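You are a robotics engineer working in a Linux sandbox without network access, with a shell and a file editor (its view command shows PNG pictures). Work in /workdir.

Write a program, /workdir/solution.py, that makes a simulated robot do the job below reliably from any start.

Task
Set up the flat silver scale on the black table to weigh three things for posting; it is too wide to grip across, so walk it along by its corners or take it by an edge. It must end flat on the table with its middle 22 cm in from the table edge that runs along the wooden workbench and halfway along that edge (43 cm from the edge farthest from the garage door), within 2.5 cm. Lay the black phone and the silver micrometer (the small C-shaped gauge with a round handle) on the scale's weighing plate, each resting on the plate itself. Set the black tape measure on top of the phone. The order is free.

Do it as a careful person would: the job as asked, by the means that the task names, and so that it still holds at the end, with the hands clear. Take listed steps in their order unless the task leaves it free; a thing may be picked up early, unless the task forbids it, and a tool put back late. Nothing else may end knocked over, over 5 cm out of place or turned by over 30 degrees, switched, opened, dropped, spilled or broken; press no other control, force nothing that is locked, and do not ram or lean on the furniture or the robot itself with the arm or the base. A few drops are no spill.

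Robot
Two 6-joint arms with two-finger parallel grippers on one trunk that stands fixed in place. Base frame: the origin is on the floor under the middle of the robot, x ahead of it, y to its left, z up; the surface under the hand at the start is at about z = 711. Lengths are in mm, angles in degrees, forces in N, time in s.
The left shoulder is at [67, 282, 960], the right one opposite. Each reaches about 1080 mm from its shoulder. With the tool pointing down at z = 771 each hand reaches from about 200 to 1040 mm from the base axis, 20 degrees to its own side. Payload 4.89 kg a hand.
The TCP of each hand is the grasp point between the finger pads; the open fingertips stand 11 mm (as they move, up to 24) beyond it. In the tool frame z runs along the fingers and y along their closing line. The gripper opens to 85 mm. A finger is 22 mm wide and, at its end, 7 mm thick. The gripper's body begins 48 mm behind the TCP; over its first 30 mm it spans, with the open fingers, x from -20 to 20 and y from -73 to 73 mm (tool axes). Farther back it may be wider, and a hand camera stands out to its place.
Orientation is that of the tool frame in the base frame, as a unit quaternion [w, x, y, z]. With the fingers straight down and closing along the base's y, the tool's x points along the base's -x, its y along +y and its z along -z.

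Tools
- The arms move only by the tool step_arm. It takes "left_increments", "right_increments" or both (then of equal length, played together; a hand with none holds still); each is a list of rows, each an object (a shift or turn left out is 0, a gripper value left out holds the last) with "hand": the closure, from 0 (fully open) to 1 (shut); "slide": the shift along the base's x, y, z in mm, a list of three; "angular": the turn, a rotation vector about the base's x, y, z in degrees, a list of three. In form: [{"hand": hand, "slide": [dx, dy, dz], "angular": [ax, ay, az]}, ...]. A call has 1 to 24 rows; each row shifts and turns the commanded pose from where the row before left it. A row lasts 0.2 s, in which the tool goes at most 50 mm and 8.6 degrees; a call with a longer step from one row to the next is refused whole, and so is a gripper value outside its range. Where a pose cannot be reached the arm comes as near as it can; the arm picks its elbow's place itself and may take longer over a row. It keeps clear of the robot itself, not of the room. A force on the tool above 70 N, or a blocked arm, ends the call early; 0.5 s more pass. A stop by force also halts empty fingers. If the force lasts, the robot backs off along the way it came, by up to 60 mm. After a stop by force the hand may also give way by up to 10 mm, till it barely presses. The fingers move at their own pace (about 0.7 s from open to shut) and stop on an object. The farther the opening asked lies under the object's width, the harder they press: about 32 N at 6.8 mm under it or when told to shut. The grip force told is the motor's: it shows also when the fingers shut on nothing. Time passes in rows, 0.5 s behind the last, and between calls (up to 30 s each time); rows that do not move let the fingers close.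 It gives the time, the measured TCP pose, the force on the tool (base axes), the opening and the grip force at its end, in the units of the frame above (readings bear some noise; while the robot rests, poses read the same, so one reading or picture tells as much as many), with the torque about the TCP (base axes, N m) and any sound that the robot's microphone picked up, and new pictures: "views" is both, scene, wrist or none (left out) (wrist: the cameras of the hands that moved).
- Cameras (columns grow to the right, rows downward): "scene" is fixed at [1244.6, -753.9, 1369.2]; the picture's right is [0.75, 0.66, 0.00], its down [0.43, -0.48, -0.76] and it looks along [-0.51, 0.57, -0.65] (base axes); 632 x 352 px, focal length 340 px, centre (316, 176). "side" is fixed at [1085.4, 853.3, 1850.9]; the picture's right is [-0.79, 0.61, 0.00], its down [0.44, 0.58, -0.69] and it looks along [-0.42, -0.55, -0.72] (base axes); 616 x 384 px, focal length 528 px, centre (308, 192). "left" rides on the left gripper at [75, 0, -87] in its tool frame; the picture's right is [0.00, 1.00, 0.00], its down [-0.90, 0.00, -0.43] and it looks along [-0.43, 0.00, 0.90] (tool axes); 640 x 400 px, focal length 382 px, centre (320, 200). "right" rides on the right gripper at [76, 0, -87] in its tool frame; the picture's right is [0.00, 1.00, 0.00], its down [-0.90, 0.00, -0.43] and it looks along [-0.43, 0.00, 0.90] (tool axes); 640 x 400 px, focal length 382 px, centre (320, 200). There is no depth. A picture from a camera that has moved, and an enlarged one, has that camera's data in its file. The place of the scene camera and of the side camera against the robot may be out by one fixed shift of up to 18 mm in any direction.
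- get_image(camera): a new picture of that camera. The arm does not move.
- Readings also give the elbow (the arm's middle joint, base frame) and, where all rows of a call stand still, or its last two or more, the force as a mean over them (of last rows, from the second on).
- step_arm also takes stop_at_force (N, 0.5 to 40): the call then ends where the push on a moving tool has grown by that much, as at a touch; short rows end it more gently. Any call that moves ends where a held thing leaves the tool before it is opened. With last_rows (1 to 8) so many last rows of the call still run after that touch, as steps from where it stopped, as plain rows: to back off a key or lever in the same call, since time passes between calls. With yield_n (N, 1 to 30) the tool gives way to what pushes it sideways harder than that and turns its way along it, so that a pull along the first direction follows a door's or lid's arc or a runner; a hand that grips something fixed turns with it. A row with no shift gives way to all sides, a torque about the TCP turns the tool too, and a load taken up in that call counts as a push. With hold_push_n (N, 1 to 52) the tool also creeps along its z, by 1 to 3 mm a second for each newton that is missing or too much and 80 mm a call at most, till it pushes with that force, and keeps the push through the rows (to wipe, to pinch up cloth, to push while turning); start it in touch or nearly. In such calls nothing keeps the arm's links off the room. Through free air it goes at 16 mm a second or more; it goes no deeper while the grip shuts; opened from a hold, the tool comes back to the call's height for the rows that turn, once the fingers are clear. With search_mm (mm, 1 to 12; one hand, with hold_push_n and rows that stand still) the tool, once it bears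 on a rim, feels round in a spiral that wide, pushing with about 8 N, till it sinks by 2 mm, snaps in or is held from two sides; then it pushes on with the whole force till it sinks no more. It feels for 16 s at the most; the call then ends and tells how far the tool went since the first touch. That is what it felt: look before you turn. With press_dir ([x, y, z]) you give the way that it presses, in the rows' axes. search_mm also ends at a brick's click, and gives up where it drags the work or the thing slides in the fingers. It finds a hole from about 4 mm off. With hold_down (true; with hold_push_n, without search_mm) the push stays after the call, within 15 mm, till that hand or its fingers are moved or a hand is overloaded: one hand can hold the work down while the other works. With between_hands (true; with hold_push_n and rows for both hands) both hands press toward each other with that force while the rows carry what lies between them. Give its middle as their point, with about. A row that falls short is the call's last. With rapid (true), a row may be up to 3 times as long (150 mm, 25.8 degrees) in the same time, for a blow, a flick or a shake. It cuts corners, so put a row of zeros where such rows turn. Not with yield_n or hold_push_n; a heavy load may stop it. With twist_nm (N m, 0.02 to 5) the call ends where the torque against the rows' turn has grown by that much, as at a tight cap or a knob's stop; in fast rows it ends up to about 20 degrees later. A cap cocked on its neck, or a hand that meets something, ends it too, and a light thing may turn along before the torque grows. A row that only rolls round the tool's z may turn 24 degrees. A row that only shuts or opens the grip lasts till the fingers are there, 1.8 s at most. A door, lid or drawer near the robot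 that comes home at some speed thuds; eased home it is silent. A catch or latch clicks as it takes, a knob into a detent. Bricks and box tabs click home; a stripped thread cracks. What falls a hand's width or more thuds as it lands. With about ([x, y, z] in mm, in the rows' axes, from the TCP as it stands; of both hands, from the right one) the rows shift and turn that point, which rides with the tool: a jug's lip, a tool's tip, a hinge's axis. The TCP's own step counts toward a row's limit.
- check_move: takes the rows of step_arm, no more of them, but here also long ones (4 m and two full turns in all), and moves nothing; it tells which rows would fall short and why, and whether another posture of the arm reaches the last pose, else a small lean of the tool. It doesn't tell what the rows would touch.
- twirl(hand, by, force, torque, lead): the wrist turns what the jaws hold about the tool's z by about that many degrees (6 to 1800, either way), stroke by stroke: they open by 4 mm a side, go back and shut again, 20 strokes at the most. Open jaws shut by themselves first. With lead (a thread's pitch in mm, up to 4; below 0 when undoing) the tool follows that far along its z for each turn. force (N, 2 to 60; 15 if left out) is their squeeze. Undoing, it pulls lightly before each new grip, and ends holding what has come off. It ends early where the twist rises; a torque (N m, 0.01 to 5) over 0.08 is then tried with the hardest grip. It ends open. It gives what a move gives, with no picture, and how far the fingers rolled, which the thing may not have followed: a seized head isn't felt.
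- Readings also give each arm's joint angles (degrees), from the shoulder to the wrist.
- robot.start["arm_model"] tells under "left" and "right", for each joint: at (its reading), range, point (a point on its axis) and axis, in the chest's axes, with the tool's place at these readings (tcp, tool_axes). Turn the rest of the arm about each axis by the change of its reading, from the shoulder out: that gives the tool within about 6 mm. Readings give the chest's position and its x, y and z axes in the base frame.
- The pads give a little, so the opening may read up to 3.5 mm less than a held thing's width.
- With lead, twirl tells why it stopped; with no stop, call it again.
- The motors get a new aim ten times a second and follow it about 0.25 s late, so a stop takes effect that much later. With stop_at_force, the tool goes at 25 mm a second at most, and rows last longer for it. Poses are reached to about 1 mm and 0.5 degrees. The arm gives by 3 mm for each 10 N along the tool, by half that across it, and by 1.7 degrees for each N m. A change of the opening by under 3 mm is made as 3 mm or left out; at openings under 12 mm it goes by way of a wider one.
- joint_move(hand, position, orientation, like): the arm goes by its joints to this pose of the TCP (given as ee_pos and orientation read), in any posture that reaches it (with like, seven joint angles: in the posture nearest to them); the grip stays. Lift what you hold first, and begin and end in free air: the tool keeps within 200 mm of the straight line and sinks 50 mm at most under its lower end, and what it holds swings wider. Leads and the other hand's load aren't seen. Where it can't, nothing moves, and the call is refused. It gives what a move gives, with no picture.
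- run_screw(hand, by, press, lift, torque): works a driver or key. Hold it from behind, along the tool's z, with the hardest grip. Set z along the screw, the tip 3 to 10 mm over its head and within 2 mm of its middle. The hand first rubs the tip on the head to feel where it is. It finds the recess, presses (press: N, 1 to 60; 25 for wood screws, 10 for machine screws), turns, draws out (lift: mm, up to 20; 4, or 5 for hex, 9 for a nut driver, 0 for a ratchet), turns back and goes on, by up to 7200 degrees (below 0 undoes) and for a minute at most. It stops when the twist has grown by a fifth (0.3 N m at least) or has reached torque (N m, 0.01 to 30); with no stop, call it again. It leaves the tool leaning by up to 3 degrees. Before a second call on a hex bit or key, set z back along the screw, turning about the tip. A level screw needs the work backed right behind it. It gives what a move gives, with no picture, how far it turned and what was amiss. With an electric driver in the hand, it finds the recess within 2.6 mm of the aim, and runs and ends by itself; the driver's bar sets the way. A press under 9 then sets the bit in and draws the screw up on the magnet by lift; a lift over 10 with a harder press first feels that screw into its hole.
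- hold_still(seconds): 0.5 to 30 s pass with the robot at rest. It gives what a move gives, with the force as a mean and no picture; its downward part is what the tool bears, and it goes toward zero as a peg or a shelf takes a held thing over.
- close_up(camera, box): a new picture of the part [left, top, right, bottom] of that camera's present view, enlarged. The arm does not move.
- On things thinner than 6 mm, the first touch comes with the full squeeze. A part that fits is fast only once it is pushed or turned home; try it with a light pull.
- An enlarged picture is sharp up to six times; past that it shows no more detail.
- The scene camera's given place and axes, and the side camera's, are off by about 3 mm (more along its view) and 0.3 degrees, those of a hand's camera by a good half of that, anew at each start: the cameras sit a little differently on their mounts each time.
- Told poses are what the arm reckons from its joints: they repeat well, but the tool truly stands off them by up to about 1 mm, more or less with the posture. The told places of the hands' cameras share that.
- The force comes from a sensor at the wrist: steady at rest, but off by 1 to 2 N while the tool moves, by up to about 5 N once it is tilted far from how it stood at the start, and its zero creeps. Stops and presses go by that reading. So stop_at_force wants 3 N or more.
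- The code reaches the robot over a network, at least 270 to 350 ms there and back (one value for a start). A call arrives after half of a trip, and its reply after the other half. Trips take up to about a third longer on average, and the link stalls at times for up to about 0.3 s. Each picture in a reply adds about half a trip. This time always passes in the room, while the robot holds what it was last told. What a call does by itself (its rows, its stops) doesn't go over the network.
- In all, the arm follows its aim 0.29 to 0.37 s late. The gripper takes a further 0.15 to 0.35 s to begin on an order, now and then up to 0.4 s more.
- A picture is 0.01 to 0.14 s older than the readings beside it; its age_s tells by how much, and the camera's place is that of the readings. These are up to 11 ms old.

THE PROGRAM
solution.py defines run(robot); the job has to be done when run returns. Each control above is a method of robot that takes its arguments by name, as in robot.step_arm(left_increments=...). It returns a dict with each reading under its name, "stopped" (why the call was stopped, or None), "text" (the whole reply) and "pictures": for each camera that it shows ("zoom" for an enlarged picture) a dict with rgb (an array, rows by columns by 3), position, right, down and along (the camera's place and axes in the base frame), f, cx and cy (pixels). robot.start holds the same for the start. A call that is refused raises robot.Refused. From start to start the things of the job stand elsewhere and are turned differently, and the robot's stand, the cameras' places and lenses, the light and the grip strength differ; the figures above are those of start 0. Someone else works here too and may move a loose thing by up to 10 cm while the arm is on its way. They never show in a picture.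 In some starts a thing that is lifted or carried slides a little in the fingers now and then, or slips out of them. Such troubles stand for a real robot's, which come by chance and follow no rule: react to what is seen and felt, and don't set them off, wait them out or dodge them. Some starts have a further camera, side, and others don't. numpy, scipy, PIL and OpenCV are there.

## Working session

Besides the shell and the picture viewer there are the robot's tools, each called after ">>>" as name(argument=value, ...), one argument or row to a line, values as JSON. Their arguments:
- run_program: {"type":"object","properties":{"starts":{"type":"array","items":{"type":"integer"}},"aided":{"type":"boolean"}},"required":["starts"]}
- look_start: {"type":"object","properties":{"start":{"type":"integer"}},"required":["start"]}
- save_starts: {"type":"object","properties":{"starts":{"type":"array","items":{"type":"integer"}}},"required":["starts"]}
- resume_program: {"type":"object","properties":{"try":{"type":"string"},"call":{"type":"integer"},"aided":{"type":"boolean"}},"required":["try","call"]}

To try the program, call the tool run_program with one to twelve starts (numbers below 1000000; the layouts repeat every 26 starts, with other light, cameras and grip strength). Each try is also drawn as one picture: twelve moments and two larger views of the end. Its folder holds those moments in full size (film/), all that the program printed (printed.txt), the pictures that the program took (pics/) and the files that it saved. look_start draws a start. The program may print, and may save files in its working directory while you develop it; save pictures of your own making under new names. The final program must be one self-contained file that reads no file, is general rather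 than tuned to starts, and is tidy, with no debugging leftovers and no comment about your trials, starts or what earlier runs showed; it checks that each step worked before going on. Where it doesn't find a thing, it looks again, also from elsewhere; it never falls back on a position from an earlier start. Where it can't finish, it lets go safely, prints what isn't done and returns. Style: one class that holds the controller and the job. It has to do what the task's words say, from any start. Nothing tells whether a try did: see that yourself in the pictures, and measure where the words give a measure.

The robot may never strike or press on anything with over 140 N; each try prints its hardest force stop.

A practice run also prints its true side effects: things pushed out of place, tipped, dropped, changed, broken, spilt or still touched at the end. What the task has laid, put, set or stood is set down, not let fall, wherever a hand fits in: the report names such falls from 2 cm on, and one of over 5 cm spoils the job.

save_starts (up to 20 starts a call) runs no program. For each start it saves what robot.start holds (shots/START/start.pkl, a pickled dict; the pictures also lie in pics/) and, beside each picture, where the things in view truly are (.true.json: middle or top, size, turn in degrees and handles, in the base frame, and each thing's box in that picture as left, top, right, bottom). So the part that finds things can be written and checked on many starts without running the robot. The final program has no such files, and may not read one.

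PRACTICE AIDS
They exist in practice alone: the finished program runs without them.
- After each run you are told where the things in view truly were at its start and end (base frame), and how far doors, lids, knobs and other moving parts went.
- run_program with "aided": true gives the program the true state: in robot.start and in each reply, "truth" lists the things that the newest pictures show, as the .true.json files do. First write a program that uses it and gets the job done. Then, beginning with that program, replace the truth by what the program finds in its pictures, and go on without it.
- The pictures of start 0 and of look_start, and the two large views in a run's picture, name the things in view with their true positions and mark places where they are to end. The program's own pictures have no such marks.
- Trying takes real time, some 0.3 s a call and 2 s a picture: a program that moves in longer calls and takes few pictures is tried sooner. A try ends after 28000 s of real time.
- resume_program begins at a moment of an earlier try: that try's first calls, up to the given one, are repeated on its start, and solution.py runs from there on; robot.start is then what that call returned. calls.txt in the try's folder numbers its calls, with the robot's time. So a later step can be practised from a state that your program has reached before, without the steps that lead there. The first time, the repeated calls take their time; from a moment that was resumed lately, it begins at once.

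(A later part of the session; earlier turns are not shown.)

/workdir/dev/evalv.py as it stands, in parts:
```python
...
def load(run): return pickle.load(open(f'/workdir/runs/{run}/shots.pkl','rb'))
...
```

>>> run_program(
  starts=[100,101,102,103,104,105,106,107,108,109,110,111],
)

```text
start 100: the program ran to its end; ended at 323 s after 159 calls; force stops 0; side effects: none; picture: runs/025_start100/film.png
truly, at the start (base frame, mm): parts scale middle [887.0, 208.0, 720.0], turned 90.0 degrees; black card table top [716.0, -66.0, 711.0], turned 90.0 degrees; mobile phone middle [837.0, -87.0, 716.0], turned -94.0 degrees; parts scale pan top [869.0, 208.0, 729.0], turned 90.0 degrees; micrometer middle [510.0, 221.0, 718.0], turned -130.0 degrees; tape measure middle [571.0, -124.0, 728.0], turned 15.0 degrees; micrometer ratchet middle [544.0, 288.0, 721.0], turned to 0.0 degrees (shut 0.0, open 360.0); micrometer thimble middle [526.0, 267.0, 720.0], turned to 1441.2 degrees (shut 0.0, open 18000.0); test supply middle [613.0, 540.0, 763.0], turned 90.0 degrees; tape hook middle [591.0, -143.0, 725.0], slid to -0.0 (shut 0.0, open 210.0); tape lock slide middle [575.0, -152.0, 725.0], slid to 0.0 (shut 0.0, open 6.0); test supply power key middle [695.0, 576.0, 738.0], slid to -0.0 (shut 0.0, open 2.0); red test probe middle [850.0, 497.0, 722.0], turned -90.0 degrees; phone power key middle [796.0, -106.0, 717.0], slid to -0.0 (shut 0.0, open 1.0); parts scale tare button middle [973.0, 263.0, 730.0], slid to -0.0 (shut 0.0, open 2.0); phone volume key middle [800.0, -56.0, 717.0], slid to -0.0 (shut 0.0, open 1.0)
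truly, at the end (base frame, mm): parts scale middle [715.0, 146.0, 720.0], turned 91.0 degrees; black card table top [716.0, -66.0, 711.0], turned 90.0 degrees; mobile phone middle [694.0, 113.0, 734.0], turned 0.0 degrees; parts scale pan top [697.0, 146.0, 729.0], turned 91.0 degrees; micrometer middle [708.0, 191.0, 736.0], turned 1.0 degrees; tape measure middle [694.0, 115.0, 756.0], turned 15.0 degrees; short bush bracket middle [427.0, -419.0, 780.0], turned to 0.0 degrees (shut 0.0, open 45.0); test supply plug middle [467.0, 670.0, 811.0], turned 90.0 degrees; far sway bar arm middle [334.0, -544.0, 753.0], turned to -0.1 degrees (shut 0.0, open 25.0); test supply middle [613.0, 540.0, 763.0], turned 90.0 degrees; test supply cord middle [497.0, 643.0, 731.0]; blue bleed nipple cap middle [677.0, -470.0, 788.0], turned 99.0 degrees; yellow square head middle [438.0, -190.0, 721.0], slid to -0.0 (shut -20.0, open 301.0); square lock nut middle [429.0, -179.0, 724.0], turned to 180.0 degrees (shut 0.0, open 180.0); test supply power key middle [695.0, 576.0, 738.0], slid to -0.0 (shut 0.0, open 2.0)
truly, parts that move: micrometer ratchet turns from 0 (shut) to 360 (open) degrees: 0 at the start, 0 to 0 on the way, 0 at the end; micrometer thimble turns from 0 (shut) to 18000 (open) degrees: 1441.2 at the start, 1441.2 to 1441.4 on the way, 1441.4 at the end; tape hook slides from 0 (shut) to 210 (open) mm: -0 at the start, -0 to -0 on the way, -0 at the end; tape lock slide slides from 0 (shut) to 6 (open) mm: 0 at the start, 0 to 0 on the way, 0 at the end; test supply power key slides from 0 (shut) to 2 (open) mm: -0 at the start, -0 to -0 on the way, -0 at the end; phone power key slides from 0 (shut) to 1 (open) mm: -0 at the start, -0 to -0 on the way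, -0 at the end; parts scale tare button slides from 0 (shut) to 2 (open) mm: -0 at the start, -0 to -0 on the way, -0 at the end; phone volume key slides from 0 (shut) to 1 (open) mm: -0 at the start, -0 to -0 on the way, -0 at the end
Done.

start 101: the program ran to its end; ended at 304 s after 159 calls; force stops 0; side effects: none; picture: runs/025_start101/film.png
truly, at the start (base frame, mm): parts scale middle [920.0, 155.0, 720.0], turned 90.0 degrees; black card table top [716.0, -66.0, 711.0], turned 90.0 degrees; mobile phone middle [713.0, -103.0, 716.0], turned -134.0 degrees; parts scale pan top [902.0, 155.0, 729.0], turned 90.0 degrees; micrometer middle [563.0, 79.0, 718.0], turned 82.0 degrees; tape measure middle [579.0, -115.0, 728.0], turned -164.0 degrees; tape hook middle [558.0, -96.0, 725.0], slid to -0.0 (shut 0.0, open 210.0); tape lock slide middle [575.0, -87.0, 725.0], slid to 0.0 (shut 0.0, open 6.0); phone power key middle [670.0, -91.0, 717.0], slid to -0.0 (shut 0.0, open 1.0); micrometer ratchet middle [570.0, 4.0, 721.0], turned to 0.0 degrees (shut 0.0, open 360.0); phone volume key middle [704.0, -55.0, 717.0], slid to -0.0 (shut 0.0, open 1.0); yellow square head middle [438.0, -190.0, 721.0], slid to -0.0 (shut -20.0, open 301.0); micrometer thimble middle [574.0, 32.0, 720.0], turned to 1441.2 degrees (shut 0.0, open 18000.0); combination square middle [431.0, -40.0, 717.0], turned 76.0 degrees; micrometer spindle middle [581.0, 80.0, 718.0], slid to 2.0 (shut 0.0, open 25.0); red test probe middle [850.0, 497.0, 722.0], turned -90.0 degrees
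truly, at the end (base frame, mm): parts scale middle [717.0, 147.0, 720.0], turned 90.0 degrees; black card table top [716.0, -66.0, 711.0], turned 90.0 degrees; mobile phone middle [699.0, 116.0, 734.0], turned 0.0 degrees; parts scale pan top [699.0, 147.0, 729.0], turned 90.0 degrees; micrometer middle [686.0, 192.0, 736.0], turned 179.0 degrees; tape measure middle [699.0, 118.0, 756.0], turned -165.0 degrees; short bush bracket middle [427.0, -419.0, 780.0], turned to 0.0 degrees (shut 0.0, open 45.0); test supply plug middle [467.0, 670.0, 811.0], turned 90.0 degrees; far sway bar arm middle [334.0, -543.0, 753.0], turned to -0.1 degrees (shut 0.0, open 25.0); test supply middle [613.0, 540.0, 763.0], turned 90.0 degrees; test supply cord middle [497.0, 643.0, 731.0]; blue bleed nipple cap middle [677.0, -470.0, 788.0], turned 99.0 degrees; yellow square head middle [438.0, -190.0, 721.0], slid to -0.0 (shut -20.0, open 301.0); square lock nut middle [429.0, -178.0, 724.0], turned to 180.0 degrees (shut 0.0, open 180.0); test supply power key middle [695.0, 576.0, 738.0], slid to -0.0 (shut 0.0, open 2.0)
truly, parts that move: tape hook slides from 0 (shut) to 210 (open) mm: -0 at the start, -0 to -0 on the way, -0 at the end; tape lock slide slides from 0 (shut) to 6 (open) mm: 0 at the start, 0 to 0 on the way, 0 at the end; phone power key slides from 0 (shut) to 1 (open) mm: -0 at the start, -0 to -0 on the way, -0 at the end; micrometer ratchet turns from 0 (shut) to 360 (open) degrees: 0 at the start, 0 to 0 on the way, 0 at the end; phone volume key slides from 0 (shut) to 1 (open) mm: -0 at the start, -0 to -0 on the way, -0 at the end; yellow square head slides from -20 (shut) to 301 (open) mm: -0 at the start, -0 to -0 on the way, -0 at the end; micrometer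 thimble turns from 0 (shut) to 18000 (open) degrees: 1441.2 at the start, 1440.7 to 1441.3 on the way, 1440.7 at the end; micrometer spindle slides from 0 (shut) to 25 (open) mm: 2 at the start, 2 to 2 on the way, 2 at the end
Done.

start 102: the program ran to its end; ended at 320 s after 157 calls; force stops 0; side effects: none; picture: runs/025_start102/film.png
truly, at the start (base frame, mm): parts scale middle [822.0, 116.0, 720.0], turned 90.0 degrees; black card table top [666.0, -16.0, 711.0], turned 90.0 degrees; mobile phone middle [705.0, -80.0, 716.0], turned -13.0 degrees; parts scale pan top [804.0, 116.0, 729.0], turned 90.0 degrees; micrometer middle [404.0, 383.0, 718.0], turned -178.0 degrees; tape measure middle [556.0, -86.0, 728.0], turned -120.0 degrees; loom connector middle [878.0, -270.0, 802.0], turned to -1.1 degrees (shut -15.0, open 60.0); phone power key middle [718.0, -123.0, 717.0], slid to -0.0 (shut 0.0, open 1.0); sway bar middle [818.0, -440.0, 757.0], turned 99.0 degrees; phone volume key middle [669.0, -112.0, 717.0], slid to -0.0 (shut 0.0, open 1.0); loom tail middle [923.0, -323.0, 800.0], turned to 0.0 degrees (shut -50.0, open 50.0); test supply middle [563.0, 590.0, 763.0], turned 90.0 degrees; caliper slider middle [953.0, -97.0, 719.0], slid to 55.0 (shut 0.0, open 150.0); red test probe middle [800.0, 547.0, 722.0], turned -90.0 degrees; dial caliper middle [971.0, -105.0, 714.0], turned 10.0 degrees; test supply power key middle [645.0, 626.0, 738.0], slid to -0.0 (shut 0.0, open 2.0)
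truly, at the end (base frame, mm): parts scale middle [665.0, 191.0, 720.0], turned 89.0 degrees; black card table top [666.0, -16.0, 711.0], turned 90.0 degrees; mobile phone middle [643.0, 158.0, 734.0], turned -1.0 degrees; parts scale pan top [647.0, 192.0, 729.0], turned 89.0 degrees; micrometer middle [661.0, 236.0, 736.0], turned -1.0 degrees; tape measure middle [641.0, 159.0, 756.0], turned -119.0 degrees; short bush bracket middle [377.0, -369.0, 780.0], turned to 0.0 degrees (shut 0.0, open 45.0); test supply plug middle [417.0, 720.0, 811.0], turned 90.0 degrees; test supply middle [563.0, 590.0, 763.0], turned 90.0 degrees; blue bleed nipple cap middle [627.0, -420.0, 788.0], turned 99.0 degrees; far sway bar arm middle [284.0, -494.0, 753.0], turned to -0.1 degrees (shut 0.0, open 25.0); test supply cord middle [447.0, 693.0, 731.0]; test supply power key middle [645.0, 626.0, 738.0], slid to -0.0 (shut 0.0, open 2.0); yellow square head middle [388.0, -140.0, 721.0], slid to -0.0 (shut -20.0, open 301.0); square lock nut middle [379.0, -129.0, 724.0], turned to 180.0 degrees (shut 0.0, open 180.0)
truly, parts that move: loom connector turns from -15 (shut) to 60 (open) degrees: -1.1 at the start, -1.1 to -1.1 on the way, -1.1 at the end; phone power key slides from 0 (shut) to 1 (open) mm: -0 at the start, -0 to -0 on the way, -0 at the end; phone volume key slides from 0 (shut) to 1 (open) mm: -0 at the start, -0 to -0 on the way, -0 at the end; loom tail turns from -50 (shut) to 50 (open) degrees: 0 at the start, 0 to 0 on the way, 0 at the end; caliper slider slides from 0 (shut) to 150 (open) mm: 55 at the start, 55 to 55 on the way, 55 at the end; test supply power key slides from 0 (shut) to 2 (open) mm: -0 at the start, -0 to -0 on the way, -0 at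 the end; short bush bracket turns from 0 (shut) to 45 (open) degrees: 0 at the start, 0 to 0 on the way, 0 at the end; far sway bar arm turns from 0 (shut) to 25 (open) degrees: -0.1 at the start, -0.1 to -0.1 on the way, -0.1 at the end
Done.

start 103: the program ran to its end; ended at 295 s after 150 calls; force stops 0; side effects: none; picture: runs/025_start103/film.png
truly, at the start (base frame, mm): parts scale middle [751.0, 290.0, 720.0], turned 90.0 degrees; black card table top [616.0, -66.0, 711.0], turned 90.0 degrees; mobile phone middle [669.0, -103.0, 716.0], turned 54.0 degrees; parts scale pan top [733.0, 290.0, 729.0], turned 90.0 degrees; micrometer middle [475.0, 302.0, 718.0], turned 164.0 degrees; tape measure middle [518.0, -121.0, 728.0], turned -179.0 degrees; micrometer ratchet middle [550.0, 298.0, 721.0], turned to 0.0 degrees (shut 0.0, open 360.0); micrometer thimble middle [524.0, 306.0, 720.0], turned to 1441.2 degrees (shut 0.0, open 18000.0); test supply middle [513.0, 540.0, 763.0], turned 90.0 degrees; red test probe middle [750.0, 497.0, 722.0], turned -90.0 degrees; parts scale tare button middle [837.0, 345.0, 730.0], slid to -0.0 (shut 0.0, open 2.0); phone volume key middle [684.0, -149.0, 717.0], slid to -0.0 (shut 0.0, open 1.0); loom connector middle [828.0, -320.0, 802.0], turned to -1.1 degrees (shut -15.0, open 60.0); sway bar middle [768.0, -490.0, 757.0], turned 99.0 degrees; two-core probe lead middle [682.0, 657.0, 714.0]; loom tail middle [873.0, -373.0, 800.0], turned to 0.0 degrees (shut -50.0, open 50.0)
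truly, at the end (base frame, mm): parts scale middle [621.0, 151.0, 720.0], turned 87.0 degrees; black card table top [616.0, -66.0, 711.0], turned 90.0 degrees; mobile phone middle [603.0, 124.0, 734.0], turned 177.0 degrees; parts scale pan top [603.0, 152.0, 729.0], turned 87.0 degrees; micrometer middle [622.0, 199.0, 736.0], turned -2.0 degrees; tape measure middle [604.0, 130.0, 756.0], turned 179.0 degrees; test supply plug middle [367.0, 670.0, 811.0], turned 90.0 degrees; short bush bracket middle [327.0, -419.0, 780.0], turned to 0.0 degrees (shut 0.0, open 45.0); test supply middle [513.0, 540.0, 763.0], turned 90.0 degrees; blue bleed nipple cap middle [577.0, -470.0, 788.0], turned 99.0 degrees; far sway bar arm middle [234.0, -544.0, 753.0], turned to -0.1 degrees (shut 0.0, open 25.0); yellow square head middle [338.0, -190.0, 721.0], slid to -0.0 (shut -20.0, open 301.0); sway bar middle [768.0, -490.0, 757.0], turned 99.0 degrees; square lock nut middle [329.0, -179.0, 724.0], turned to 180.0 degrees (shut 0.0, open 180.0)
truly, parts that move: micrometer ratchet turns from 0 (shut) to 360 (open) degrees: 0 at the start, 0 to 0 on the way, 0 at the end; micrometer thimble turns from 0 (shut) to 18000 (open) degrees: 1441.2 at the start, 1440.1 to 1441.3 on the way, 1440.1 at the end; parts scale tare button slides from 0 (shut) to 2 (open) mm: -0 at the start, -0 to -0 on the way, -0 at the end; phone volume key slides from 0 (shut) to 1 (open) mm: -0 at the start, -0 to -0 on the way, -0 at the end; loom connector turns from -15 (shut) to 60 (open) degrees: -1.1 at the start, -1.1 to -1.1 on the way, -1.1 at the end; loom tail turns from -50 (shut) to 50 (open) degrees: 0 at the start, 0 to 0 on the way, 0 at the end; short bush bracket turns from 0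 (shut) to 45 (open) degrees: 0 at the start, 0 to 0 on the way, 0 at the end; far sway bar arm turns from 0 (shut) to 25 (open) degrees: -0.1 at the start, -0.1 to -0.1 on the way, -0.1 at the end
Done.

start 104: the program ran to its end; ended at 335 s after 170 calls; force stops 0; side effects: none; picture: runs/025_start104/film.png
truly, at the start (base frame, mm): parts scale middle [790.0, 198.0, 720.0], turned 90.0 degrees; black card table top [666.0, -66.0, 711.0], turned 90.0 degrees; mobile phone middle [673.0, -37.0, 716.0], turned 13.0 degrees; parts scale pan top [772.0, 198.0, 729.0], turned 90.0 degrees; micrometer middle [336.0, 311.0, 718.0], turned 109.0 degrees; tape measure middle [522.0, -50.0, 728.0], turned -158.0 degrees; test supply middle [563.0, 540.0, 763.0], turned 90.0 degrees; phone volume key middle [654.0, -81.0, 717.0], slid to -0.0 (shut 0.0, open 1.0); test supply power key middle [645.0, 576.0, 738.0], slid to -0.0 (shut 0.0, open 2.0); phone power key middle [703.0, -70.0, 717.0], slid to -0.0 (shut 0.0, open 1.0); red test probe middle [800.0, 497.0, 722.0], turned -90.0 degrees; sway bar middle [819.0, -490.0, 757.0], turned 99.0 degrees; test supply plug middle [417.0, 670.0, 811.0], turned 90.0 degrees; two-core probe lead middle [732.0, 658.0, 714.0]; yellow square head middle [388.0, -190.0, 721.0], slid to -0.0 (shut -20.0, open 301.0); loom connector middle [878.0, -320.0, 802.0], turned to -1.1 degrees (shut -15.0, open 60.0)
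truly, at the end (base frame, mm): parts scale middle [671.0, 146.0, 720.0], turned 91.0 degrees; black card table top [666.0, -66.0, 711.0], turned 90.0 degrees; mobile phone middle [653.0, 114.0, 734.0], turned 0.0 degrees; parts scale pan top [653.0, 146.0, 729.0], turned 91.0 degrees; micrometer middle [667.0, 191.0, 736.0], turned 0.0 degrees; tape measure middle [654.0, 117.0, 756.0], turned -162.0 degrees; short bush bracket middle [377.0, -419.0, 780.0], turned to 0.0 degrees (shut 0.0, open 45.0); test supply plug middle [417.0, 670.0, 811.0], turned 90.0 degrees; test supply middle [563.0, 540.0, 763.0], turned 90.0 degrees; blue bleed nipple cap middle [627.0, -470.0, 788.0], turned 99.0 degrees; test supply cord middle [447.0, 643.0, 731.0]; far sway bar arm middle [284.0, -543.0, 753.0], turned to -0.1 degrees (shut 0.0, open 25.0); test supply power key middle [645.0, 576.0, 738.0], slid to -0.0 (shut 0.0, open 2.0); yellow square head middle [388.0, -190.0, 721.0], slid to -0.0 (shut -20.0, open 301.0); square lock nut middle [379.0, -178.0, 724.0], turned to 180.0 degrees (shut 0.0, open 180.0)
truly, parts that move: phone volume key slides from 0 (shut) to 1 (open) mm: -0 at the start, -0 to -0 on the way, -0 at the end; test supply power key slides from 0 (shut) to 2 (open) mm: -0 at the start, -0 to -0 on the way, -0 at the end; phone power key slides from 0 (shut) to 1 (open) mm: -0 at the start, -0 to -0 on the way, -0 at the end; yellow square head slides from -20 (shut) to 301 (open) mm: -0 at the start, -0 to -0 on the way, -0 at the end; loom connector turns from -15 (shut) to 60 (open) degrees: -1.1 at the start, -1.1 to -1.1 on the way, -1.1 at the end; short bush bracket turns from 0 (shut) to 45 (open) degrees: 0 at the start, 0 to 0 on the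 way, 0 at the end; far sway bar arm turns from 0 (shut) to 25 (open) degrees: -0.1 at the start, -0.1 to -0.1 on the way, -0.1 at the end; parts scale tare button slides from 0 (shut) to 2 (open) mm: -0 at the start, -0 to -0 on the way, -0 at the end
Done.

start 105: the program ran to its end; ended at 514 s after 310 calls; force stops 0; side effects: none; picture: runs/025_start105/film.png
truly, at the start (base frame, mm): parts scale middle [887.0, 31.0, 720.0], turned 90.0 degrees; black card table top [616.0, -66.0, 711.0], turned 90.0 degrees; mobile phone middle [675.0, -46.0, 716.0], turned -14.0 degrees; parts scale pan top [869.0, 31.0, 729.0], turned 90.0 degrees; micrometer middle [267.0, 224.0, 718.0], turned -143.0 degrees; tape measure middle [468.0, -24.0, 728.0], turned -66.0 degrees; loom connector middle [828.0, -320.0, 802.0], turned to -1.1 degrees (shut -15.0, open 60.0); sway bar middle [768.0, -490.0, 757.0], turned 99.0 degrees; loom tail middle [873.0, -373.0, 800.0], turned to 0.0 degrees (shut -50.0, open 50.0); blue bleed nipple cap middle [577.0, -470.0, 788.0], turned 99.0 degrees; phone power key middle [687.0, -89.0, 717.0], slid to -0.0 (shut 0.0, open 1.0); phone volume key middle [638.0, -77.0, 717.0], slid to -0.0 (shut 0.0, open 1.0); test supply middle [513.0, 540.0, 763.0], turned 90.0 degrees; red test probe middle [750.0, 497.0, 722.0], turned -90.0 degrees; caliper slider middle [903.0, -147.0, 719.0], slid to 55.0 (shut 0.0, open 150.0); long bush bracket middle [982.0, -315.0, 768.0], turned to -0.0 degrees (shut 0.0, open 60.0)
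truly, at the end (base frame, mm): parts scale middle [621.0, 147.0, 720.0], turned 89.0 degrees; black card table top [616.0, -66.0, 711.0], turned 90.0 degrees; mobile phone middle [603.0, 116.0, 734.0], turned -1.0 degrees; parts scale pan top [603.0, 147.0, 729.0], turned 89.0 degrees; micrometer middle [589.0, 193.0, 736.0], turned 178.0 degrees; tape measure middle [603.0, 116.0, 756.0], turned -64.0 degrees; test supply plug middle [367.0, 670.0, 811.0], turned 90.0 degrees; short bush bracket middle [327.0, -419.0, 780.0], turned to 0.0 degrees (shut 0.0, open 45.0); test supply middle [513.0, 540.0, 763.0], turned 90.0 degrees; blue bleed nipple cap middle [577.0, -470.0, 788.0], turned 99.0 degrees; far sway bar arm middle [234.0, -544.0, 753.0], turned to -0.1 degrees (shut 0.0, open 25.0); yellow square head middle [338.0, -190.0, 721.0], slid to -0.0 (shut -20.0, open 301.0); sway bar middle [768.0, -490.0, 757.0], turned 99.0 degrees; square lock nut middle [329.0, -179.0, 724.0], turned to 180.0 degrees (shut 0.0, open 180.0)
truly, parts that move: loom connector turns from -15 (shut) to 60 (open) degrees: -1.1 at the start, -1.1 to -1.1 on the way, -1.1 at the end; loom tail turns from -50 (shut) to 50 (open) degrees: 0 at the start, 0 to 0 on the way, 0 at the end; phone power key slides from 0 (shut) to 1 (open) mm: -0 at the start, -0 to -0 on the way, -0 at the end; phone volume key slides from 0 (shut) to 1 (open) mm: -0 at the start, -0 to -0 on the way, -0 at the end; caliper slider slides from 0 (shut) to 150 (open) mm: 55 at the start, 55 to 55 on the way, 55 at the end; long bush bracket turns from 0 (shut) to 60 (open) degrees: -0 at the start, -0 to -0 on the way, -0 at the end; short bush bracket turns from 0 (shut) to 45 (open) degrees: 0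 at the start, 0 to 0 on the way, 0 at the end; micrometer thimble turns from 0 (shut) to 18000 (open) degrees: 1441.2 at the start, 1421.2 to 1441.2 on the way, 1424.1 at the end
Setback: stopped in row 10 (right hand): the held thing left the tool; the commanded pose is now the measured one
Setback: stopped in row 3 (right hand): the held thing left the tool; the commanded pose is now the measured one
Setback: stopped in row 12 (left hand): the held thing left the tool; the commanded pose is now the measured one
Setback: the right hand fell short
Done.

start 106: the program ran to its end; ended at 465 s after 260 calls; force stops 0; side effects: none; picture: runs/025_start106/film.png
truly, at the start (base frame, mm): parts scale middle [1030.0, 85.0, 720.0], turned 90.0 degrees; black card table top [716.0, -66.0, 711.0], turned 90.0 degrees; mobile phone middle [718.0, -52.0, 716.0], turned -179.0 degrees; parts scale pan top [1012.0, 85.0, 729.0], turned 90.0 degrees; micrometer middle [488.0, 326.0, 718.0], turned 117.0 degrees; tape measure middle [580.0, -80.0, 728.0], turned -86.0 degrees; test supply middle [613.0, 540.0, 763.0], turned 90.0 degrees; tape hook middle [557.0, -96.0, 725.0], slid to -0.0 (shut 0.0, open 210.0); micrometer spindle middle [502.0, 336.0, 718.0], slid to 2.0 (shut 0.0, open 25.0); micrometer thimble middle [524.0, 293.0, 720.0], turned to 1441.5 degrees (shut 0.0, open 18000.0); micrometer ratchet middle [536.0, 268.0, 721.0], turned to -0.0 degrees (shut 0.0, open 360.0); test supply power key middle [695.0, 576.0, 738.0], slid to -0.0 (shut 0.0, open 2.0); yellow square head middle [438.0, -190.0, 721.0], slid to -0.0 (shut -20.0, open 301.0); test supply plug middle [467.0, 670.0, 811.0], turned 90.0 degrees; sway bar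 middle [869.0, -490.0, 757.0], turned 99.0 degrees; combination square middle [431.0, -40.0, 717.0], turned 76.0 degrees
truly, at the end (base frame, mm): parts scale middle [720.0, 145.0, 720.0], turned 89.0 degrees; black card table top [716.0, -66.0, 711.0], turned 90.0 degrees; mobile phone middle [700.0, 115.0, 734.0], turned 179.0 degrees; parts scale pan top [702.0, 146.0, 729.0], turned 89.0 degrees; micrometer middle [718.0, 193.0, 736.0], turned -2.0 degrees; tape measure middle [699.0, 117.0, 756.0], turned -87.0 degrees; short bush bracket middle [427.0, -419.0, 780.0], turned to 0.0 degrees (shut 0.0, open 45.0); test supply plug middle [467.0, 670.0, 811.0], turned 90.0 degrees; far sway bar arm middle [334.0, -543.0, 753.0], turned to -0.1 degrees (shut 0.0, open 25.0); test supply middle [613.0, 540.0, 763.0], turned 90.0 degrees; test supply cord middle [497.0, 643.0, 731.0]; blue bleed nipple cap middle [677.0, -470.0, 788.0], turned 99.0 degrees; yellow square head middle [438.0, -190.0, 721.0], slid to -0.0 (shut -20.0, open 301.0); square lock nut middle [429.0, -178.0, 724.0], turned to 180.0 degrees (shut 0.0, open 180.0); test supply power key middle [695.0, 576.0, 738.0], slid to -0.0 (shut 0.0, open 2.0)
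truly, parts that move: tape hook slides from 0 (shut) to 210 (open) mm: -0 at the start, -0 to -0 on the way, -0 at the end; micrometer spindle slides from 0 (shut) to 25 (open) mm: 2 at the start, 2 to 2 on the way, 2 at the end; micrometer thimble turns from 0 (shut) to 18000 (open) degrees: 1441.5 at the start, 1441.5 to 1443.2 on the way, 1443.2 at the end; micrometer ratchet turns from 0 (shut) to 360 (open) degrees: -0 at the start, -0 to -0 on the way, -0 at the end; test supply power key slides from 0 (shut) to 2 (open) mm: -0 at the start, -0 to -0 on the way, -0 at the end; yellow square head slides from -20 (shut) to 301 (open) mm: -0 at the start, -0 to -0 on the way, -0 at the end; short bush bracket turns from 0 (shut) to 45 (open) degrees: 0 at the start, 0 to 0 on the way, 0 at the end; far sway bar arm turns from 0 (shut) to 25 (open) degrees: -0.1 at the start, -0.1 to -0.1 on the way, -0.1 at the end
Setback: something lies where the finger has to go
Setback: stopped in row 3 (right hand): the held thing left the tool; the commanded pose is now the measured one
Setback: stopped in row 7 (right hand): the held thing left the tool; the commanded pose is now the measured one
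Done.

start 107: the program ran to its end; ended at 308 s after 163 calls; force stops 0; side effects: none; picture: runs/025_start107/film.png
truly, at the start (base frame, mm): parts scale middle [1020.0, 52.0, 720.0], turned 90.0 degrees; black card table top [666.0, -66.0, 711.0], turned 90.0 degrees; mobile phone middle [747.0, -131.0, 716.0], turned 22.0 degrees; parts scale pan top [1002.0, 52.0, 729.0], turned 90.0 degrees; micrometer middle [288.0, 222.0, 718.0], turned 97.0 degrees; tape measure middle [549.0, -134.0, 728.0], turned -161.0 degrees; sway bar middle [819.0, -490.0, 757.0], turned 99.0 degrees; loom connector middle [878.0, -320.0, 802.0], turned to -1.1 degrees (shut -15.0, open 60.0); blue bleed nipple cap middle [627.0, -470.0, 788.0], turned 99.0 degrees; loom tail middle [923.0, -372.0, 800.0], turned to 0.0 degrees (shut -50.0, open 50.0); phone volume key middle [735.0, -177.0, 717.0], slid to -0.0 (shut 0.0, open 1.0); phone power key middle [782.0, -159.0, 717.0], slid to -0.0 (shut 0.0, open 1.0); test supply middle [563.0, 540.0, 763.0], turned 90.0 degrees; long bush bracket middle [1032.0, -315.0, 768.0], turned to -0.0 degrees (shut 0.0, open 60.0); caliper slider middle [953.0, -146.0, 719.0], slid to 55.0 (shut 0.0, open 150.0); red test probe middle [800.0, 497.0, 722.0], turned -90.0 degrees
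truly, at the end (base frame, mm): parts scale middle [670.0, 144.0, 720.0], turned 90.0 degrees; black card table top [666.0, -66.0, 711.0], turned 90.0 degrees; mobile phone middle [653.0, 110.0, 734.0], turned 0.0 degrees; parts scale pan top [652.0, 144.0, 729.0], turned 90.0 degrees; micrometer middle [667.0, 188.0, 736.0], turned 2.0 degrees; tape measure middle [654.0, 110.0, 756.0], turned -163.0 degrees; short bush bracket middle [377.0, -419.0, 780.0], turned to 0.0 degrees (shut 0.0, open 45.0); test supply plug middle [417.0, 670.0, 811.0], turned 90.0 degrees; test supply middle [563.0, 540.0, 763.0], turned 90.0 degrees; blue bleed nipple cap middle [627.0, -470.0, 788.0], turned 99.0 degrees; test supply cord middle [447.0, 643.0, 731.0]; far sway bar arm middle [284.0, -543.0, 753.0], turned to -0.1 degrees (shut 0.0, open 25.0); test supply power key middle [645.0, 576.0, 738.0], slid to -0.0 (shut 0.0, open 2.0); yellow square head middle [388.0, -190.0, 721.0], slid to -0.0 (shut -20.0, open 301.0); square lock nut middle [379.0, -178.0, 724.0], turned to 180.0 degrees (shut 0.0, open 180.0)
truly, parts that move: loom connector turns from -15 (shut) to 60 (open) degrees: -1.1 at the start, -1.1 to -1.1 on the way, -1.1 at the end; loom tail turns from -50 (shut) to 50 (open) degrees: 0 at the start, 0 to 0 on the way, 0 at the end; phone volume key slides from 0 (shut) to 1 (open) mm: -0 at the start, -0 to -0 on the way, -0 at the end; phone power key slides from 0 (shut) to 1 (open) mm: -0 at the start, -0 to -0 on the way, -0 at the end; long bush bracket turns from 0 (shut) to 60 (open) degrees: -0 at the start, -0 to -0 on the way, -0 at the end; caliper slider slides from 0 (shut) to 150 (open) mm: 55 at the start, 55 to 55 on the way, 55 at the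 end; short bush bracket turns from 0 (shut) to 45 (open) degrees: 0 at the start, 0 to 0 on the way, 0 at the end; far sway bar arm turns from 0 (shut) to 25 (open) degrees: -0.1 at the start, -0.1 to -0.1 on the way, -0.1 at the end
Setback: the phone is not where it was
Done.

start 108: the program ran to its end; ended at 311 s after 157 calls; force stops 0; side effects: none; picture: runs/025_start108/film.png
truly, at the start (base frame, mm): parts scale middle [826.0, 144.0, 720.0], turned 90.0 degrees; black card table top [666.0, -16.0, 711.0], turned 90.0 degrees; mobile phone middle [733.0, -25.0, 716.0], turned -170.0 degrees; parts scale pan top [808.0, 144.0, 729.0], turned 90.0 degrees; micrometer middle [667.0, 345.0, 718.0], turned -5.0 degrees; tape measure middle [524.0, -80.0, 728.0], turned -163.0 degrees; micrometer thimble middle [621.0, 332.0, 720.0], turned to 1441.2 degrees (shut 0.0, open 18000.0); micrometer ratchet middle [593.0, 335.0, 721.0], turned to 0.0 degrees (shut 0.0, open 360.0); micrometer spindle middle [669.0, 328.0, 718.0], slid to 2.0 (shut 0.0, open 25.0); tape lock slide middle [519.0, -52.0, 725.0], slid to 0.0 (shut 0.0, open 6.0); test supply middle [563.0, 590.0, 763.0], turned 90.0 degrees; phone power key middle [705.0, 10.0, 717.0], slid to -0.0 (shut 0.0, open 1.0); red test probe middle [800.0, 547.0, 722.0], turned -90.0 degrees; phone volume key middle [754.0, 19.0, 717.0], slid to -0.0 (shut 0.0, open 1.0); yellow square head middle [388.0, -140.0, 721.0], slid to -0.0 (shut -20.0, open 301.0); sway bar middle [819.0, -440.0, 757.0], turned 99.0 degrees
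truly, at the end (base frame, mm): parts scale middle [669.0, 186.0, 720.0], turned 90.0 degrees; black card table top [666.0, -16.0, 711.0], turned 90.0 degrees; mobile phone middle [652.0, 153.0, 734.0], turned 179.0 degrees; parts scale pan top [651.0, 186.0, 729.0], turned 90.0 degrees; micrometer middle [666.0, 229.0, 736.0], turned 0.0 degrees; tape measure middle [647.0, 150.0, 756.0], turned -162.0 degrees; short bush bracket middle [377.0, -369.0, 780.0], turned to 0.0 degrees (shut 0.0, open 45.0); test supply plug middle [417.0, 720.0, 811.0], turned 90.0 degrees; test supply middle [563.0, 590.0, 763.0], turned 90.0 degrees; blue bleed nipple cap middle [627.0, -420.0, 788.0], turned 99.0 degrees; far sway bar arm middle [284.0, -493.0, 753.0], turned to -0.1 degrees (shut 0.0, open 25.0); yellow square head middle [388.0, -140.0, 721.0], slid to -0.0 (shut -20.0, open 301.0); square lock nut middle [379.0, -128.0, 724.0], turned to 180.0 degrees (shut 0.0, open 180.0)
truly, parts that move: micrometer thimble turns from 0 (shut) to 18000 (open) degrees: 1441.2 at the start, 1441.2 to 1441.2 on the way, 1441.2 at the end; micrometer ratchet turns from 0 (shut) to 360 (open) degrees: 0 at the start, 0 to 0 on the way, 0 at the end; micrometer spindle slides from 0 (shut) to 25 (open) mm: 2 at the start, 2 to 2 on the way, 2 at the end; tape lock slide slides from 0 (shut) to 6 (open) mm: 0 at the start, 0 to 0 on the way, 0 at the end; phone power key slides from 0 (shut) to 1 (open) mm: -0 at the start, -0 to -0 on the way, -0 at the end; phone volume key slides from 0 (shut) to 1 (open) mm: -0 at the start, -0 to -0 on the way, -0 at the end; yellow square head slides from -20 (shut) to 301 (open) mm: -0 at the start, -0 to -0 on the way, -0 at the end; short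 bush bracket turns from 0 (shut) to 45 (open) degrees: 0 at the start, 0 to 0 on the way, 0 at the end
Done.

start 109: the program ran to its end; ended at 298 s after 155 calls; force stops 0; side effects: none; picture: runs/025_start109/film.png
truly, at the start (base frame, mm): parts scale middle [884.0, 204.0, 720.0], turned 90.0 degrees; black card table top [666.0, -66.0, 711.0], turned 90.0 degrees; mobile phone middle [704.0, -78.0, 716.0], turned -40.0 degrees; parts scale pan top [866.0, 204.0, 729.0], turned 90.0 degrees; micrometer middle [370.0, 327.0, 718.0], turned 7.0 degrees; tape measure middle [550.0, -62.0, 728.0], turned 169.0 degrees; test supply middle [563.0, 540.0, 763.0], turned 90.0 degrees; phone power key middle [696.0, -122.0, 717.0], slid to -0.0 (shut 0.0, open 1.0); phone volume key middle [657.0, -90.0, 717.0], slid to -0.0 (shut 0.0, open 1.0); test supply power key middle [645.0, 576.0, 738.0], slid to -0.0 (shut 0.0, open 2.0); sway bar middle [818.0, -490.0, 757.0], turned 99.0 degrees; test supply plug middle [417.0, 670.0, 811.0], turned 90.0 degrees; loom connector middle [878.0, -320.0, 802.0], turned to -1.1 degrees (shut -15.0, open 60.0); yellow square head middle [388.0, -190.0, 721.0], slid to -0.0 (shut -20.0, open 301.0); test supply cord middle [447.0, 643.0, 731.0]; micrometer thimble middle [327.0, 304.0, 720.0], turned to 1441.2 degrees (shut 0.0, open 18000.0)
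truly, at the end (base frame, mm): parts scale middle [669.0, 147.0, 720.0], turned 90.0 degrees; black card table top [666.0, -66.0, 711.0], turned 90.0 degrees; mobile phone middle [652.0, 116.0, 734.0], turned 0.0 degrees; parts scale pan top [651.0, 147.0, 729.0], turned 90.0 degrees; micrometer middle [664.0, 194.0, 736.0], turned 0.0 degrees; tape measure middle [652.0, 118.0, 756.0], turned 169.0 degrees; short bush bracket middle [377.0, -419.0, 780.0], turned to 0.0 degrees (shut 0.0, open 45.0); test supply plug middle [417.0, 670.0, 811.0], turned 90.0 degrees; test supply middle [563.0, 540.0, 763.0], turned 90.0 degrees; blue bleed nipple cap middle [627.0, -470.0, 788.0], turned 99.0 degrees; test supply cord middle [447.0, 643.0, 731.0]; far sway bar arm middle [284.0, -544.0, 753.0], turned to -0.1 degrees (shut 0.0, open 25.0); test supply power key middle [645.0, 576.0, 738.0], slid to -0.0 (shut 0.0, open 2.0); yellow square head middle [388.0, -190.0, 721.0], slid to -0.0 (shut -20.0, open 301.0); square lock nut middle [379.0, -179.0, 724.0], turned to 180.0 degrees (shut 0.0, open 180.0)
truly, parts that move: phone power key slides from 0 (shut) to 1 (open) mm: -0 at the start, -0 to -0 on the way, -0 at the end; phone volume key slides from 0 (shut) to 1 (open) mm: -0 at the start, -0 to -0 on the way, -0 at the end; test supply power key slides from 0 (shut) to 2 (open) mm: -0 at the start, -0 to -0 on the way, -0 at the end; loom connector turns from -15 (shut) to 60 (open) degrees: -1.1 at the start, -1.1 to -1.1 on the way, -1.1 at the end; yellow square head slides from -20 (shut) to 301 (open) mm: -0 at the start, -0 to -0 on the way, -0 at the end; micrometer thimble turns from 0 (shut) to 18000 (open) degrees: 1441.2 at the start, 1440.2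 to 1441.2 on the way, 1440.2 at the end; short bush bracket turns from 0 (shut) to 45 (open) degrees: 0 at the start, 0 to 0 on the way, 0 at the end; far sway bar arm turns from 0 (shut) to 25 (open) degrees: -0.1 at the start, -0.1 to -0.1 on the way, -0.1 at the end
Done.

start 110: the program ran to its end; ended at 535 s after 280 calls; force stops 0; side effects: none; picture: runs/025_start110/film.png
truly, at the start (base frame, mm): parts scale middle [889.0, 172.0, 720.0], turned 90.0 degrees; black card table top [666.0, -66.0, 711.0], turned 90.0 degrees; mobile phone middle [736.0, -50.0, 716.0], turned -10.0 degrees; parts scale pan top [871.0, 172.0, 729.0], turned 90.0 degrees; micrometer middle [390.0, 238.0, 718.0], turned -90.0 degrees; tape measure middle [530.0, -148.0, 728.0], turned 139.0 degrees; tape lock slide middle [551.0, -129.0, 725.0], slid to 0.0 (shut 0.0, open 6.0); phone volume key middle [702.0, -84.0, 717.0], slid to -0.0 (shut 0.0, open 1.0); phone power key middle [751.0, -92.0, 717.0], slid to -0.0 (shut 0.0, open 1.0); micrometer thimble middle [373.0, 283.0, 720.0], turned to 1441.2 degrees (shut 0.0, open 18000.0); test supply middle [563.0, 540.0, 763.0], turned 90.0 degrees; sway bar middle [819.0, -490.0, 757.0], turned 99.0 degrees; loom connector middle [878.0, -320.0, 802.0], turned to -1.1 degrees (shut -15.0, open 60.0); yellow square head middle [388.0, -190.0, 721.0], slid to -0.0 (shut -20.0, open 301.0); combination square middle [381.0, -40.0, 717.0], turned 76.0 degrees; caliper slider middle [953.0, -146.0, 719.0], slid to 55.0 (shut 0.0, open 150.0)
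truly, at the end (base frame, mm): parts scale middle [672.0, 138.0, 720.0], turned 90.0 degrees; black card table top [666.0, -66.0, 711.0], turned 90.0 degrees; mobile phone middle [656.0, 105.0, 734.0], turned 0.0 degrees; parts scale pan top [654.0, 138.0, 729.0], turned 90.0 degrees; micrometer middle [642.0, 180.0, 736.0], turned 180.0 degrees; tape measure middle [659.0, 105.0, 756.0], turned 139.0 degrees; short bush bracket middle [377.0, -419.0, 780.0], turned to 0.0 degrees (shut 0.0, open 45.0); test supply plug middle [417.0, 670.0, 811.0], turned 90.0 degrees; test supply middle [563.0, 540.0, 763.0], turned 90.0 degrees; blue bleed nipple cap middle [627.0, -470.0, 788.0], turned 99.0 degrees; far sway bar arm middle [284.0, -543.0, 753.0], turned to -0.1 degrees (shut 0.0, open 25.0); yellow square head middle [388.0, -190.0, 721.0], slid to 0.0 (shut -20.0, open 301.0); square lock nut middle [379.0, -179.0, 724.0], turned to 180.0 degrees (shut 0.0, open 180.0)
truly, parts that move: tape lock slide slides from 0 (shut) to 6 (open) mm: 0 at the start, 0 to 0 on the way, 0 at the end; phone volume key slides from 0 (shut) to 1 (open) mm: -0 at the start, -0 to -0 on the way, -0 at the end; phone power key slides from 0 (shut) to 1 (open) mm: -0 at the start, -0 to -0 on the way, -0 at the end; micrometer thimble turns from 0 (shut) to 18000 (open) degrees: 1441.2 at the start, 1391.7 to 1441.8 on the way, 1393.9 at the end; loom connector turns from -15 (shut) to 60 (open) degrees: -1.1 at the start, -1.1 to -1.1 on the way, -1.1 at the end; yellow square head slides from -20 (shut) to 301 (open) mm: -0 at the start, -0 to -0 on the way, 0 at the end; caliper slider slides from 0 (shut) to 150 (open) mm: 55 at the start, 55 to 55 on the way, 55 at the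 end; short bush bracket turns from 0 (shut) to 45 (open) degrees: 0 at the start, 0 to 0 on the way, 0 at the end
Setback: stopped in row 11 (left hand): the held thing left the tool; the commanded pose is now the measured one
Setback: stopped in row 13 (left hand): the held thing left the tool; the commanded pose is now the measured one
Setback: stopped in row 7 (left hand): the held thing left the tool; the commanded pose is now the measured one
Done.

start 111: the program ran to its end; ended at 450 s after 249 calls; force stops 3, the hardest at 70 N; side effects: none; picture: runs/025_start111/film.png
truly, at the start (base frame, mm): parts scale middle [936.0, 54.0, 720.0], turned 90.0 degrees; black card table top [716.0, -16.0, 711.0], turned 90.0 degrees; mobile phone middle [711.0, -35.0, 716.0], turned 104.0 degrees; parts scale pan top [918.0, 54.0, 729.0], turned 90.0 degrees; micrometer middle [322.0, 283.0, 718.0], turned 149.0 degrees; tape measure middle [597.0, -77.0, 728.0], turned 111.0 degrees; tape lock slide middle [624.0, -70.0, 725.0], slid to 0.0 (shut 0.0, open 6.0); tape hook middle [614.0, -55.0, 725.0], slid to -0.0 (shut 0.0, open 210.0); yellow square head middle [438.0, -140.0, 721.0], slid to -0.0 (shut -20.0, open 301.0); test supply middle [613.0, 590.0, 763.0], turned 90.0 degrees; combination square middle [431.0, 10.0, 717.0], turned 76.0 degrees; short bush bracket middle [427.0, -369.0, 780.0], turned to 0.0 degrees (shut 0.0, open 45.0); micrometer ratchet middle [394.0, 260.0, 721.0], turned to 0.0 degrees (shut 0.0, open 360.0); micrometer thimble middle [370.0, 274.0, 720.0], turned to 1442.6 degrees (shut 0.0, open 18000.0); red test probe middle [850.0, 547.0, 722.0], turned -90.0 degrees; sway bar middle [868.0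, -440.0, 757.0], turned 99.0 degrees
truly, at the end (base frame, mm): parts scale middle [718.0, 194.0, 720.0], turned 88.0 degrees; black card table top [716.0, -16.0, 711.0], turned 90.0 degrees; mobile phone middle [701.0, 162.0, 734.0], turned 178.0 degrees; parts scale pan top [700.0, 194.0, 729.0], turned 88.0 degrees; micrometer middle [688.0, 241.0, 736.0], turned 178.0 degrees; tape measure middle [706.0, 162.0, 756.0], turned 112.0 degrees; short bush bracket middle [427.0, -369.0, 780.0], turned to 0.0 degrees (shut 0.0, open 45.0); test supply plug middle [467.0, 720.0, 811.0], turned 90.0 degrees; far sway bar arm middle [334.0, -494.0, 753.0], turned to -0.1 degrees (shut 0.0, open 25.0); test supply middle [613.0, 590.0, 763.0], turned 90.0 degrees; blue bleed nipple cap middle [677.0, -420.0, 788.0], turned 99.0 degrees; yellow square head middle [438.0, -140.0, 721.0], slid to -0.0 (shut -20.0, open 301.0); square lock nut middle [429.0, -129.0, 724.0], turned to 180.0 degrees (shut 0.0, open 180.0)
truly, parts that move: tape lock slide slides from 0 (shut) to 6 (open) mm: 0 at the start, 0 to 0 on the way, 0 at the end; tape hook slides from 0 (shut) to 210 (open) mm: -0 at the start, -0 to -0 on the way, -0 at the end; yellow square head slides from -20 (shut) to 301 (open) mm: -0 at the start, -0 to -0 on the way, -0 at the end; short bush bracket turns from 0 (shut) to 45 (open) degrees: 0 at the start, 0 to 0 on the way, 0 at the end; micrometer ratchet turns from 0 (shut) to 360 (open) degrees: 0 at the start, 0 to 0 on the way, 0 at the end; micrometer thimble turns from 0 (shut) to 18000 (open) degrees: 1442.6 at the start, 1442.6 to 1442.7 on the way, 1442.7 at the end; far sway bar arm turns from 0 (shut) to 25 (open) degrees: -0.1 at the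 start, -0.1 to -0.1 on the way, -0.1 at the end; micrometer spindle slides from 0 (shut) to 25 (open) mm: 2 at the start, 2 to 2 on the way, 2 at the end
Setback: stopped in row 5 (right hand): the force on the tool passed its limit at 70 N (the readings are from after the stop); the commanded pose is now the measured one
Setback: stopped in row 3 (right hand): the force on the tool passed its limit at 70 N (the readings are from after the stop); the commanded pose is now the measured one
Setback: stopped in row 3 (right hand): the force on the tool passed its limit at 70 N (the readings are from after the stop); the commanded pose is now the measured one
Done.
```

```bash
cd /workdir; grep -n -i "force on the tool passed\|stopped" runs/025_start111/calls.txt | head; sed -n 1,3p runs/025_start111/calls.txt | cut -c1-300; wc -l runs/025_start111/calls.txt; ls runs/025_start111/film runs/025_start111/pics | head -90 | tr '\n' ' '
```

```text
1 2.8 s step_arm
2 3.1 s check_move
3 5.7 s step_arm
249 runs/025_start111/calls.txt
runs/025_start111/film: 00_0s.png 01_25s.png 02_41s.png 03_75s.png 04_99s.png 05_128s.png 06_155s.png 07_195s.png 08_254s.png 09_314s.png 10_370s.png 11_450s.png  runs/025_start111/pics: 000_left.json 000_left.png 000_right.json 000_right.png 000_scene.json 000_scene.png 000_side.json 000_side.png 006_left.json 006_left.png 011_left.json 011_left.png 017_left.json 017_left.png 025_right.json 025_right.png 030_right.json 030_right.png 038_right.json 038_right.png 044_right.json 044_right.png 050_left.json 050_left.png 056_right.json 056_right.png 066_right.json 066_right.png 071_right.json 071_right.png 076_right.json 076_right.png 089_right.json 089_right.png 097_left.json 097_left.png 101_left.json 101_left.png 107_left.json 107_left.png 122_left.json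 122_left.png 129_right.json 129_right.png 134_right.json 134_right.png 138_right.json 138_right.png 149_right.json 149_right.png 159_right.json 159_right.png 169_right.json 169_right.png 182_right.json 182_right.png 189_right.json 189_right.png 193_right.json 193_right.png 198_right.json 198_right.png 211_left.json 211_left.png 231_right.json 231_right.png 235_right.json 235_right.png 240_right.json 240_right.png 253_left.json 253_left.png 265_right.json 265_right.png 268_right.json 
```

View /workdir/runs/025_start111/film.png

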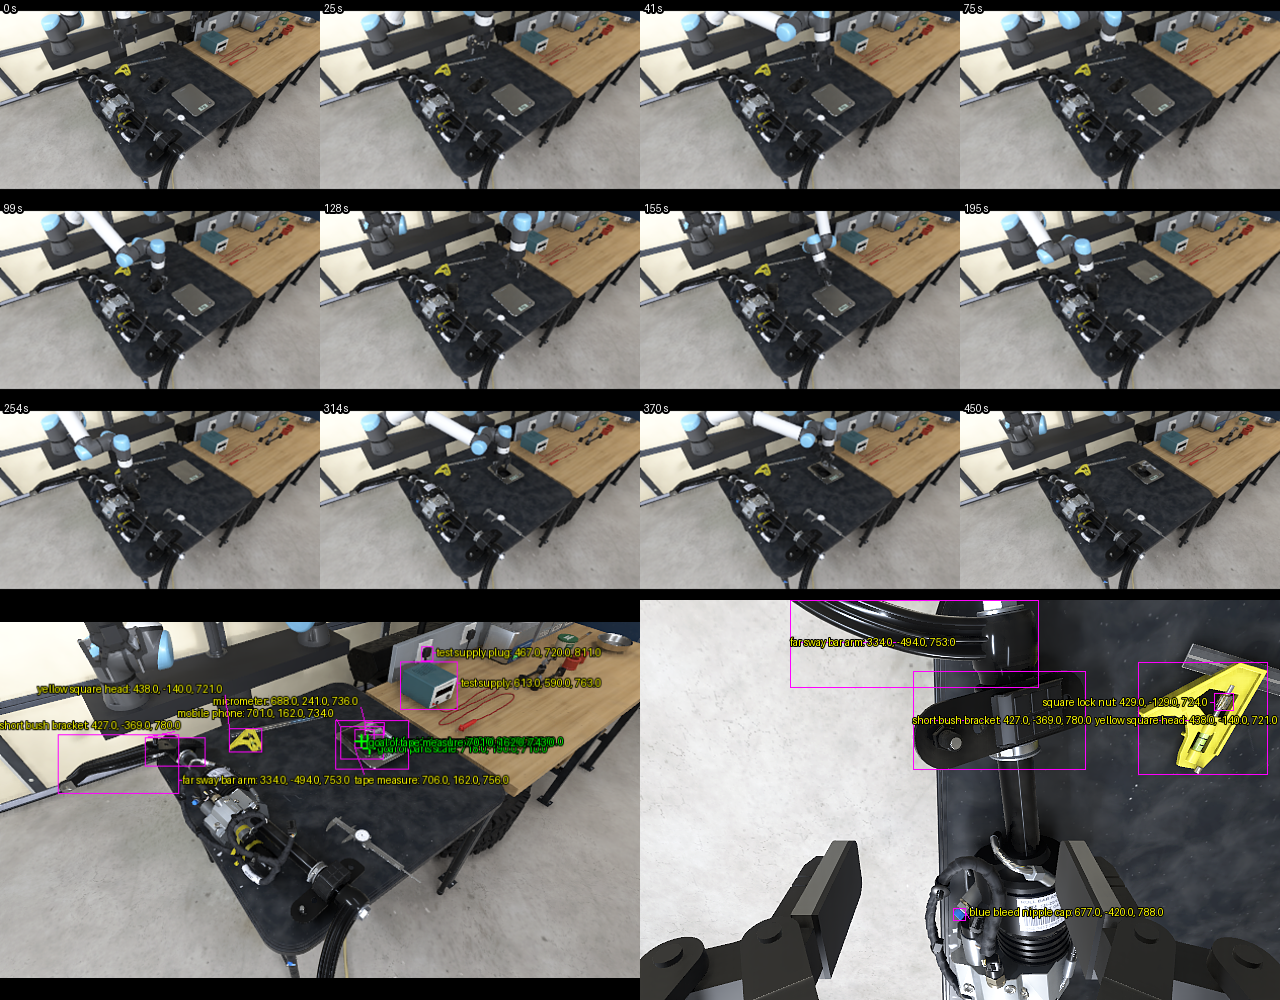

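```bash
cd /workdir && sed -n 108,175p runs/025_start111/calls.txt | awk '{printf "%s:%s:%s ", $1,$2,substr($4,1,5)}'; echo; python3 - <<'E'
import json,glob,cv2,numpy as np
ims=[]
for n in (89,129,134,138,149,159,169,182,189):
    f=glob.glob(f'runs/025_start111/pics/{n:03d}_*.png')[0]; j=json.load(open(f[:-3]+'json'))
    print(n,np.round(j['position']),np.round(j['along'],2))
    im=cv2.imread(f); cv2.putText(im,str(n),(5,20),0,0.7,(0,255,255),2); ims.append(cv2.resize(im,(480,300)))
cv2.imwrite('/tmp/m.png',np.vstack([np.hstack(ims[k:k+3]) for k in (0,3,6)]))
E
```

```text
108:195.0:get_i 109:196.5:step_ 110:199.2:step_ 111:200.4:step_ 112:200.7:get_i 113:202.7:step_ 114:204.6:step_ 115:206.3:step_ 116:207.8:step_ 117:209.6:step_ 118:211.5:step_ 119:211.8:check 120:214.2:step_ 121:215.3:step_ 122:215.6:get_i 123:216.3:check 124:216.6:check 125:222.3:step_ 126:224.0:step_ 127:224.3:check 128:230.1:step_ 129:231.6:step_ 130:232.7:step_ 131:233.0:get_i 132:233.7:check 133:234.0:check 134:239.7:step_ 135:241.4:step_ 136:241.8:check 137:247.5:step_ 138:249.0:step_ 139:250.1:step_ 140:250.4:get_i 141:251.5:check 142:254.1:step_ 143:256.6:step_ 144:262.0:step_ 145:265.4:step_ 146:267.3:step_ 147:267.6:check 148:270.2:step_ 149:272.5:step_ 150:273.6:step_ 151:273.9:get_i 152:274.6:check 153:274.9:check 154:280.7:step_ 155:282.2:step_ 156:283.3:step_ 157:283.6:get_i 158:289.8:step_ 159:291.1:step_ 160:292.2:step_ 161:292.5:get_i 162:294.0:step_ 163:296.6:step_ 164:297.7:step_ 165:298.0:get_i 166:300.2:step_ 167:302.1:step_ 168:306.9:step_ 169:309.4:step_ 170:311.9:step_ 171:314.0:step_ 172:315.9:step_ 173:320.6:step_ 174:320.9:check 175:324.6:step_ 
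89 [ 660. -210. 1041.] [ 0.01 -0.   -1.  ]
129 [ 725. -252.  852.] [-0.37  0.22 -0.9 ]
134 [ 597. -173.  851.] [ 0.36 -0.23 -0.9 ]
138 [ 599. -172.  812.] [ 0.37 -0.23 -0.9 ]
149 [ 658. -211. 1040.] [ 0.01  0.   -1.  ]
159 [ 654. -214. 1040.] [ 0.01  0.   -1.  ]
169 [ 656. -214. 1041.] [ 0.01 -0.   -1.  ]
182 [ 656. -213. 1040.] [ 0.01 -0.   -1.  ]
189 [ 733. -191.  851.] [-0.42  0.1  -0.9 ]
```

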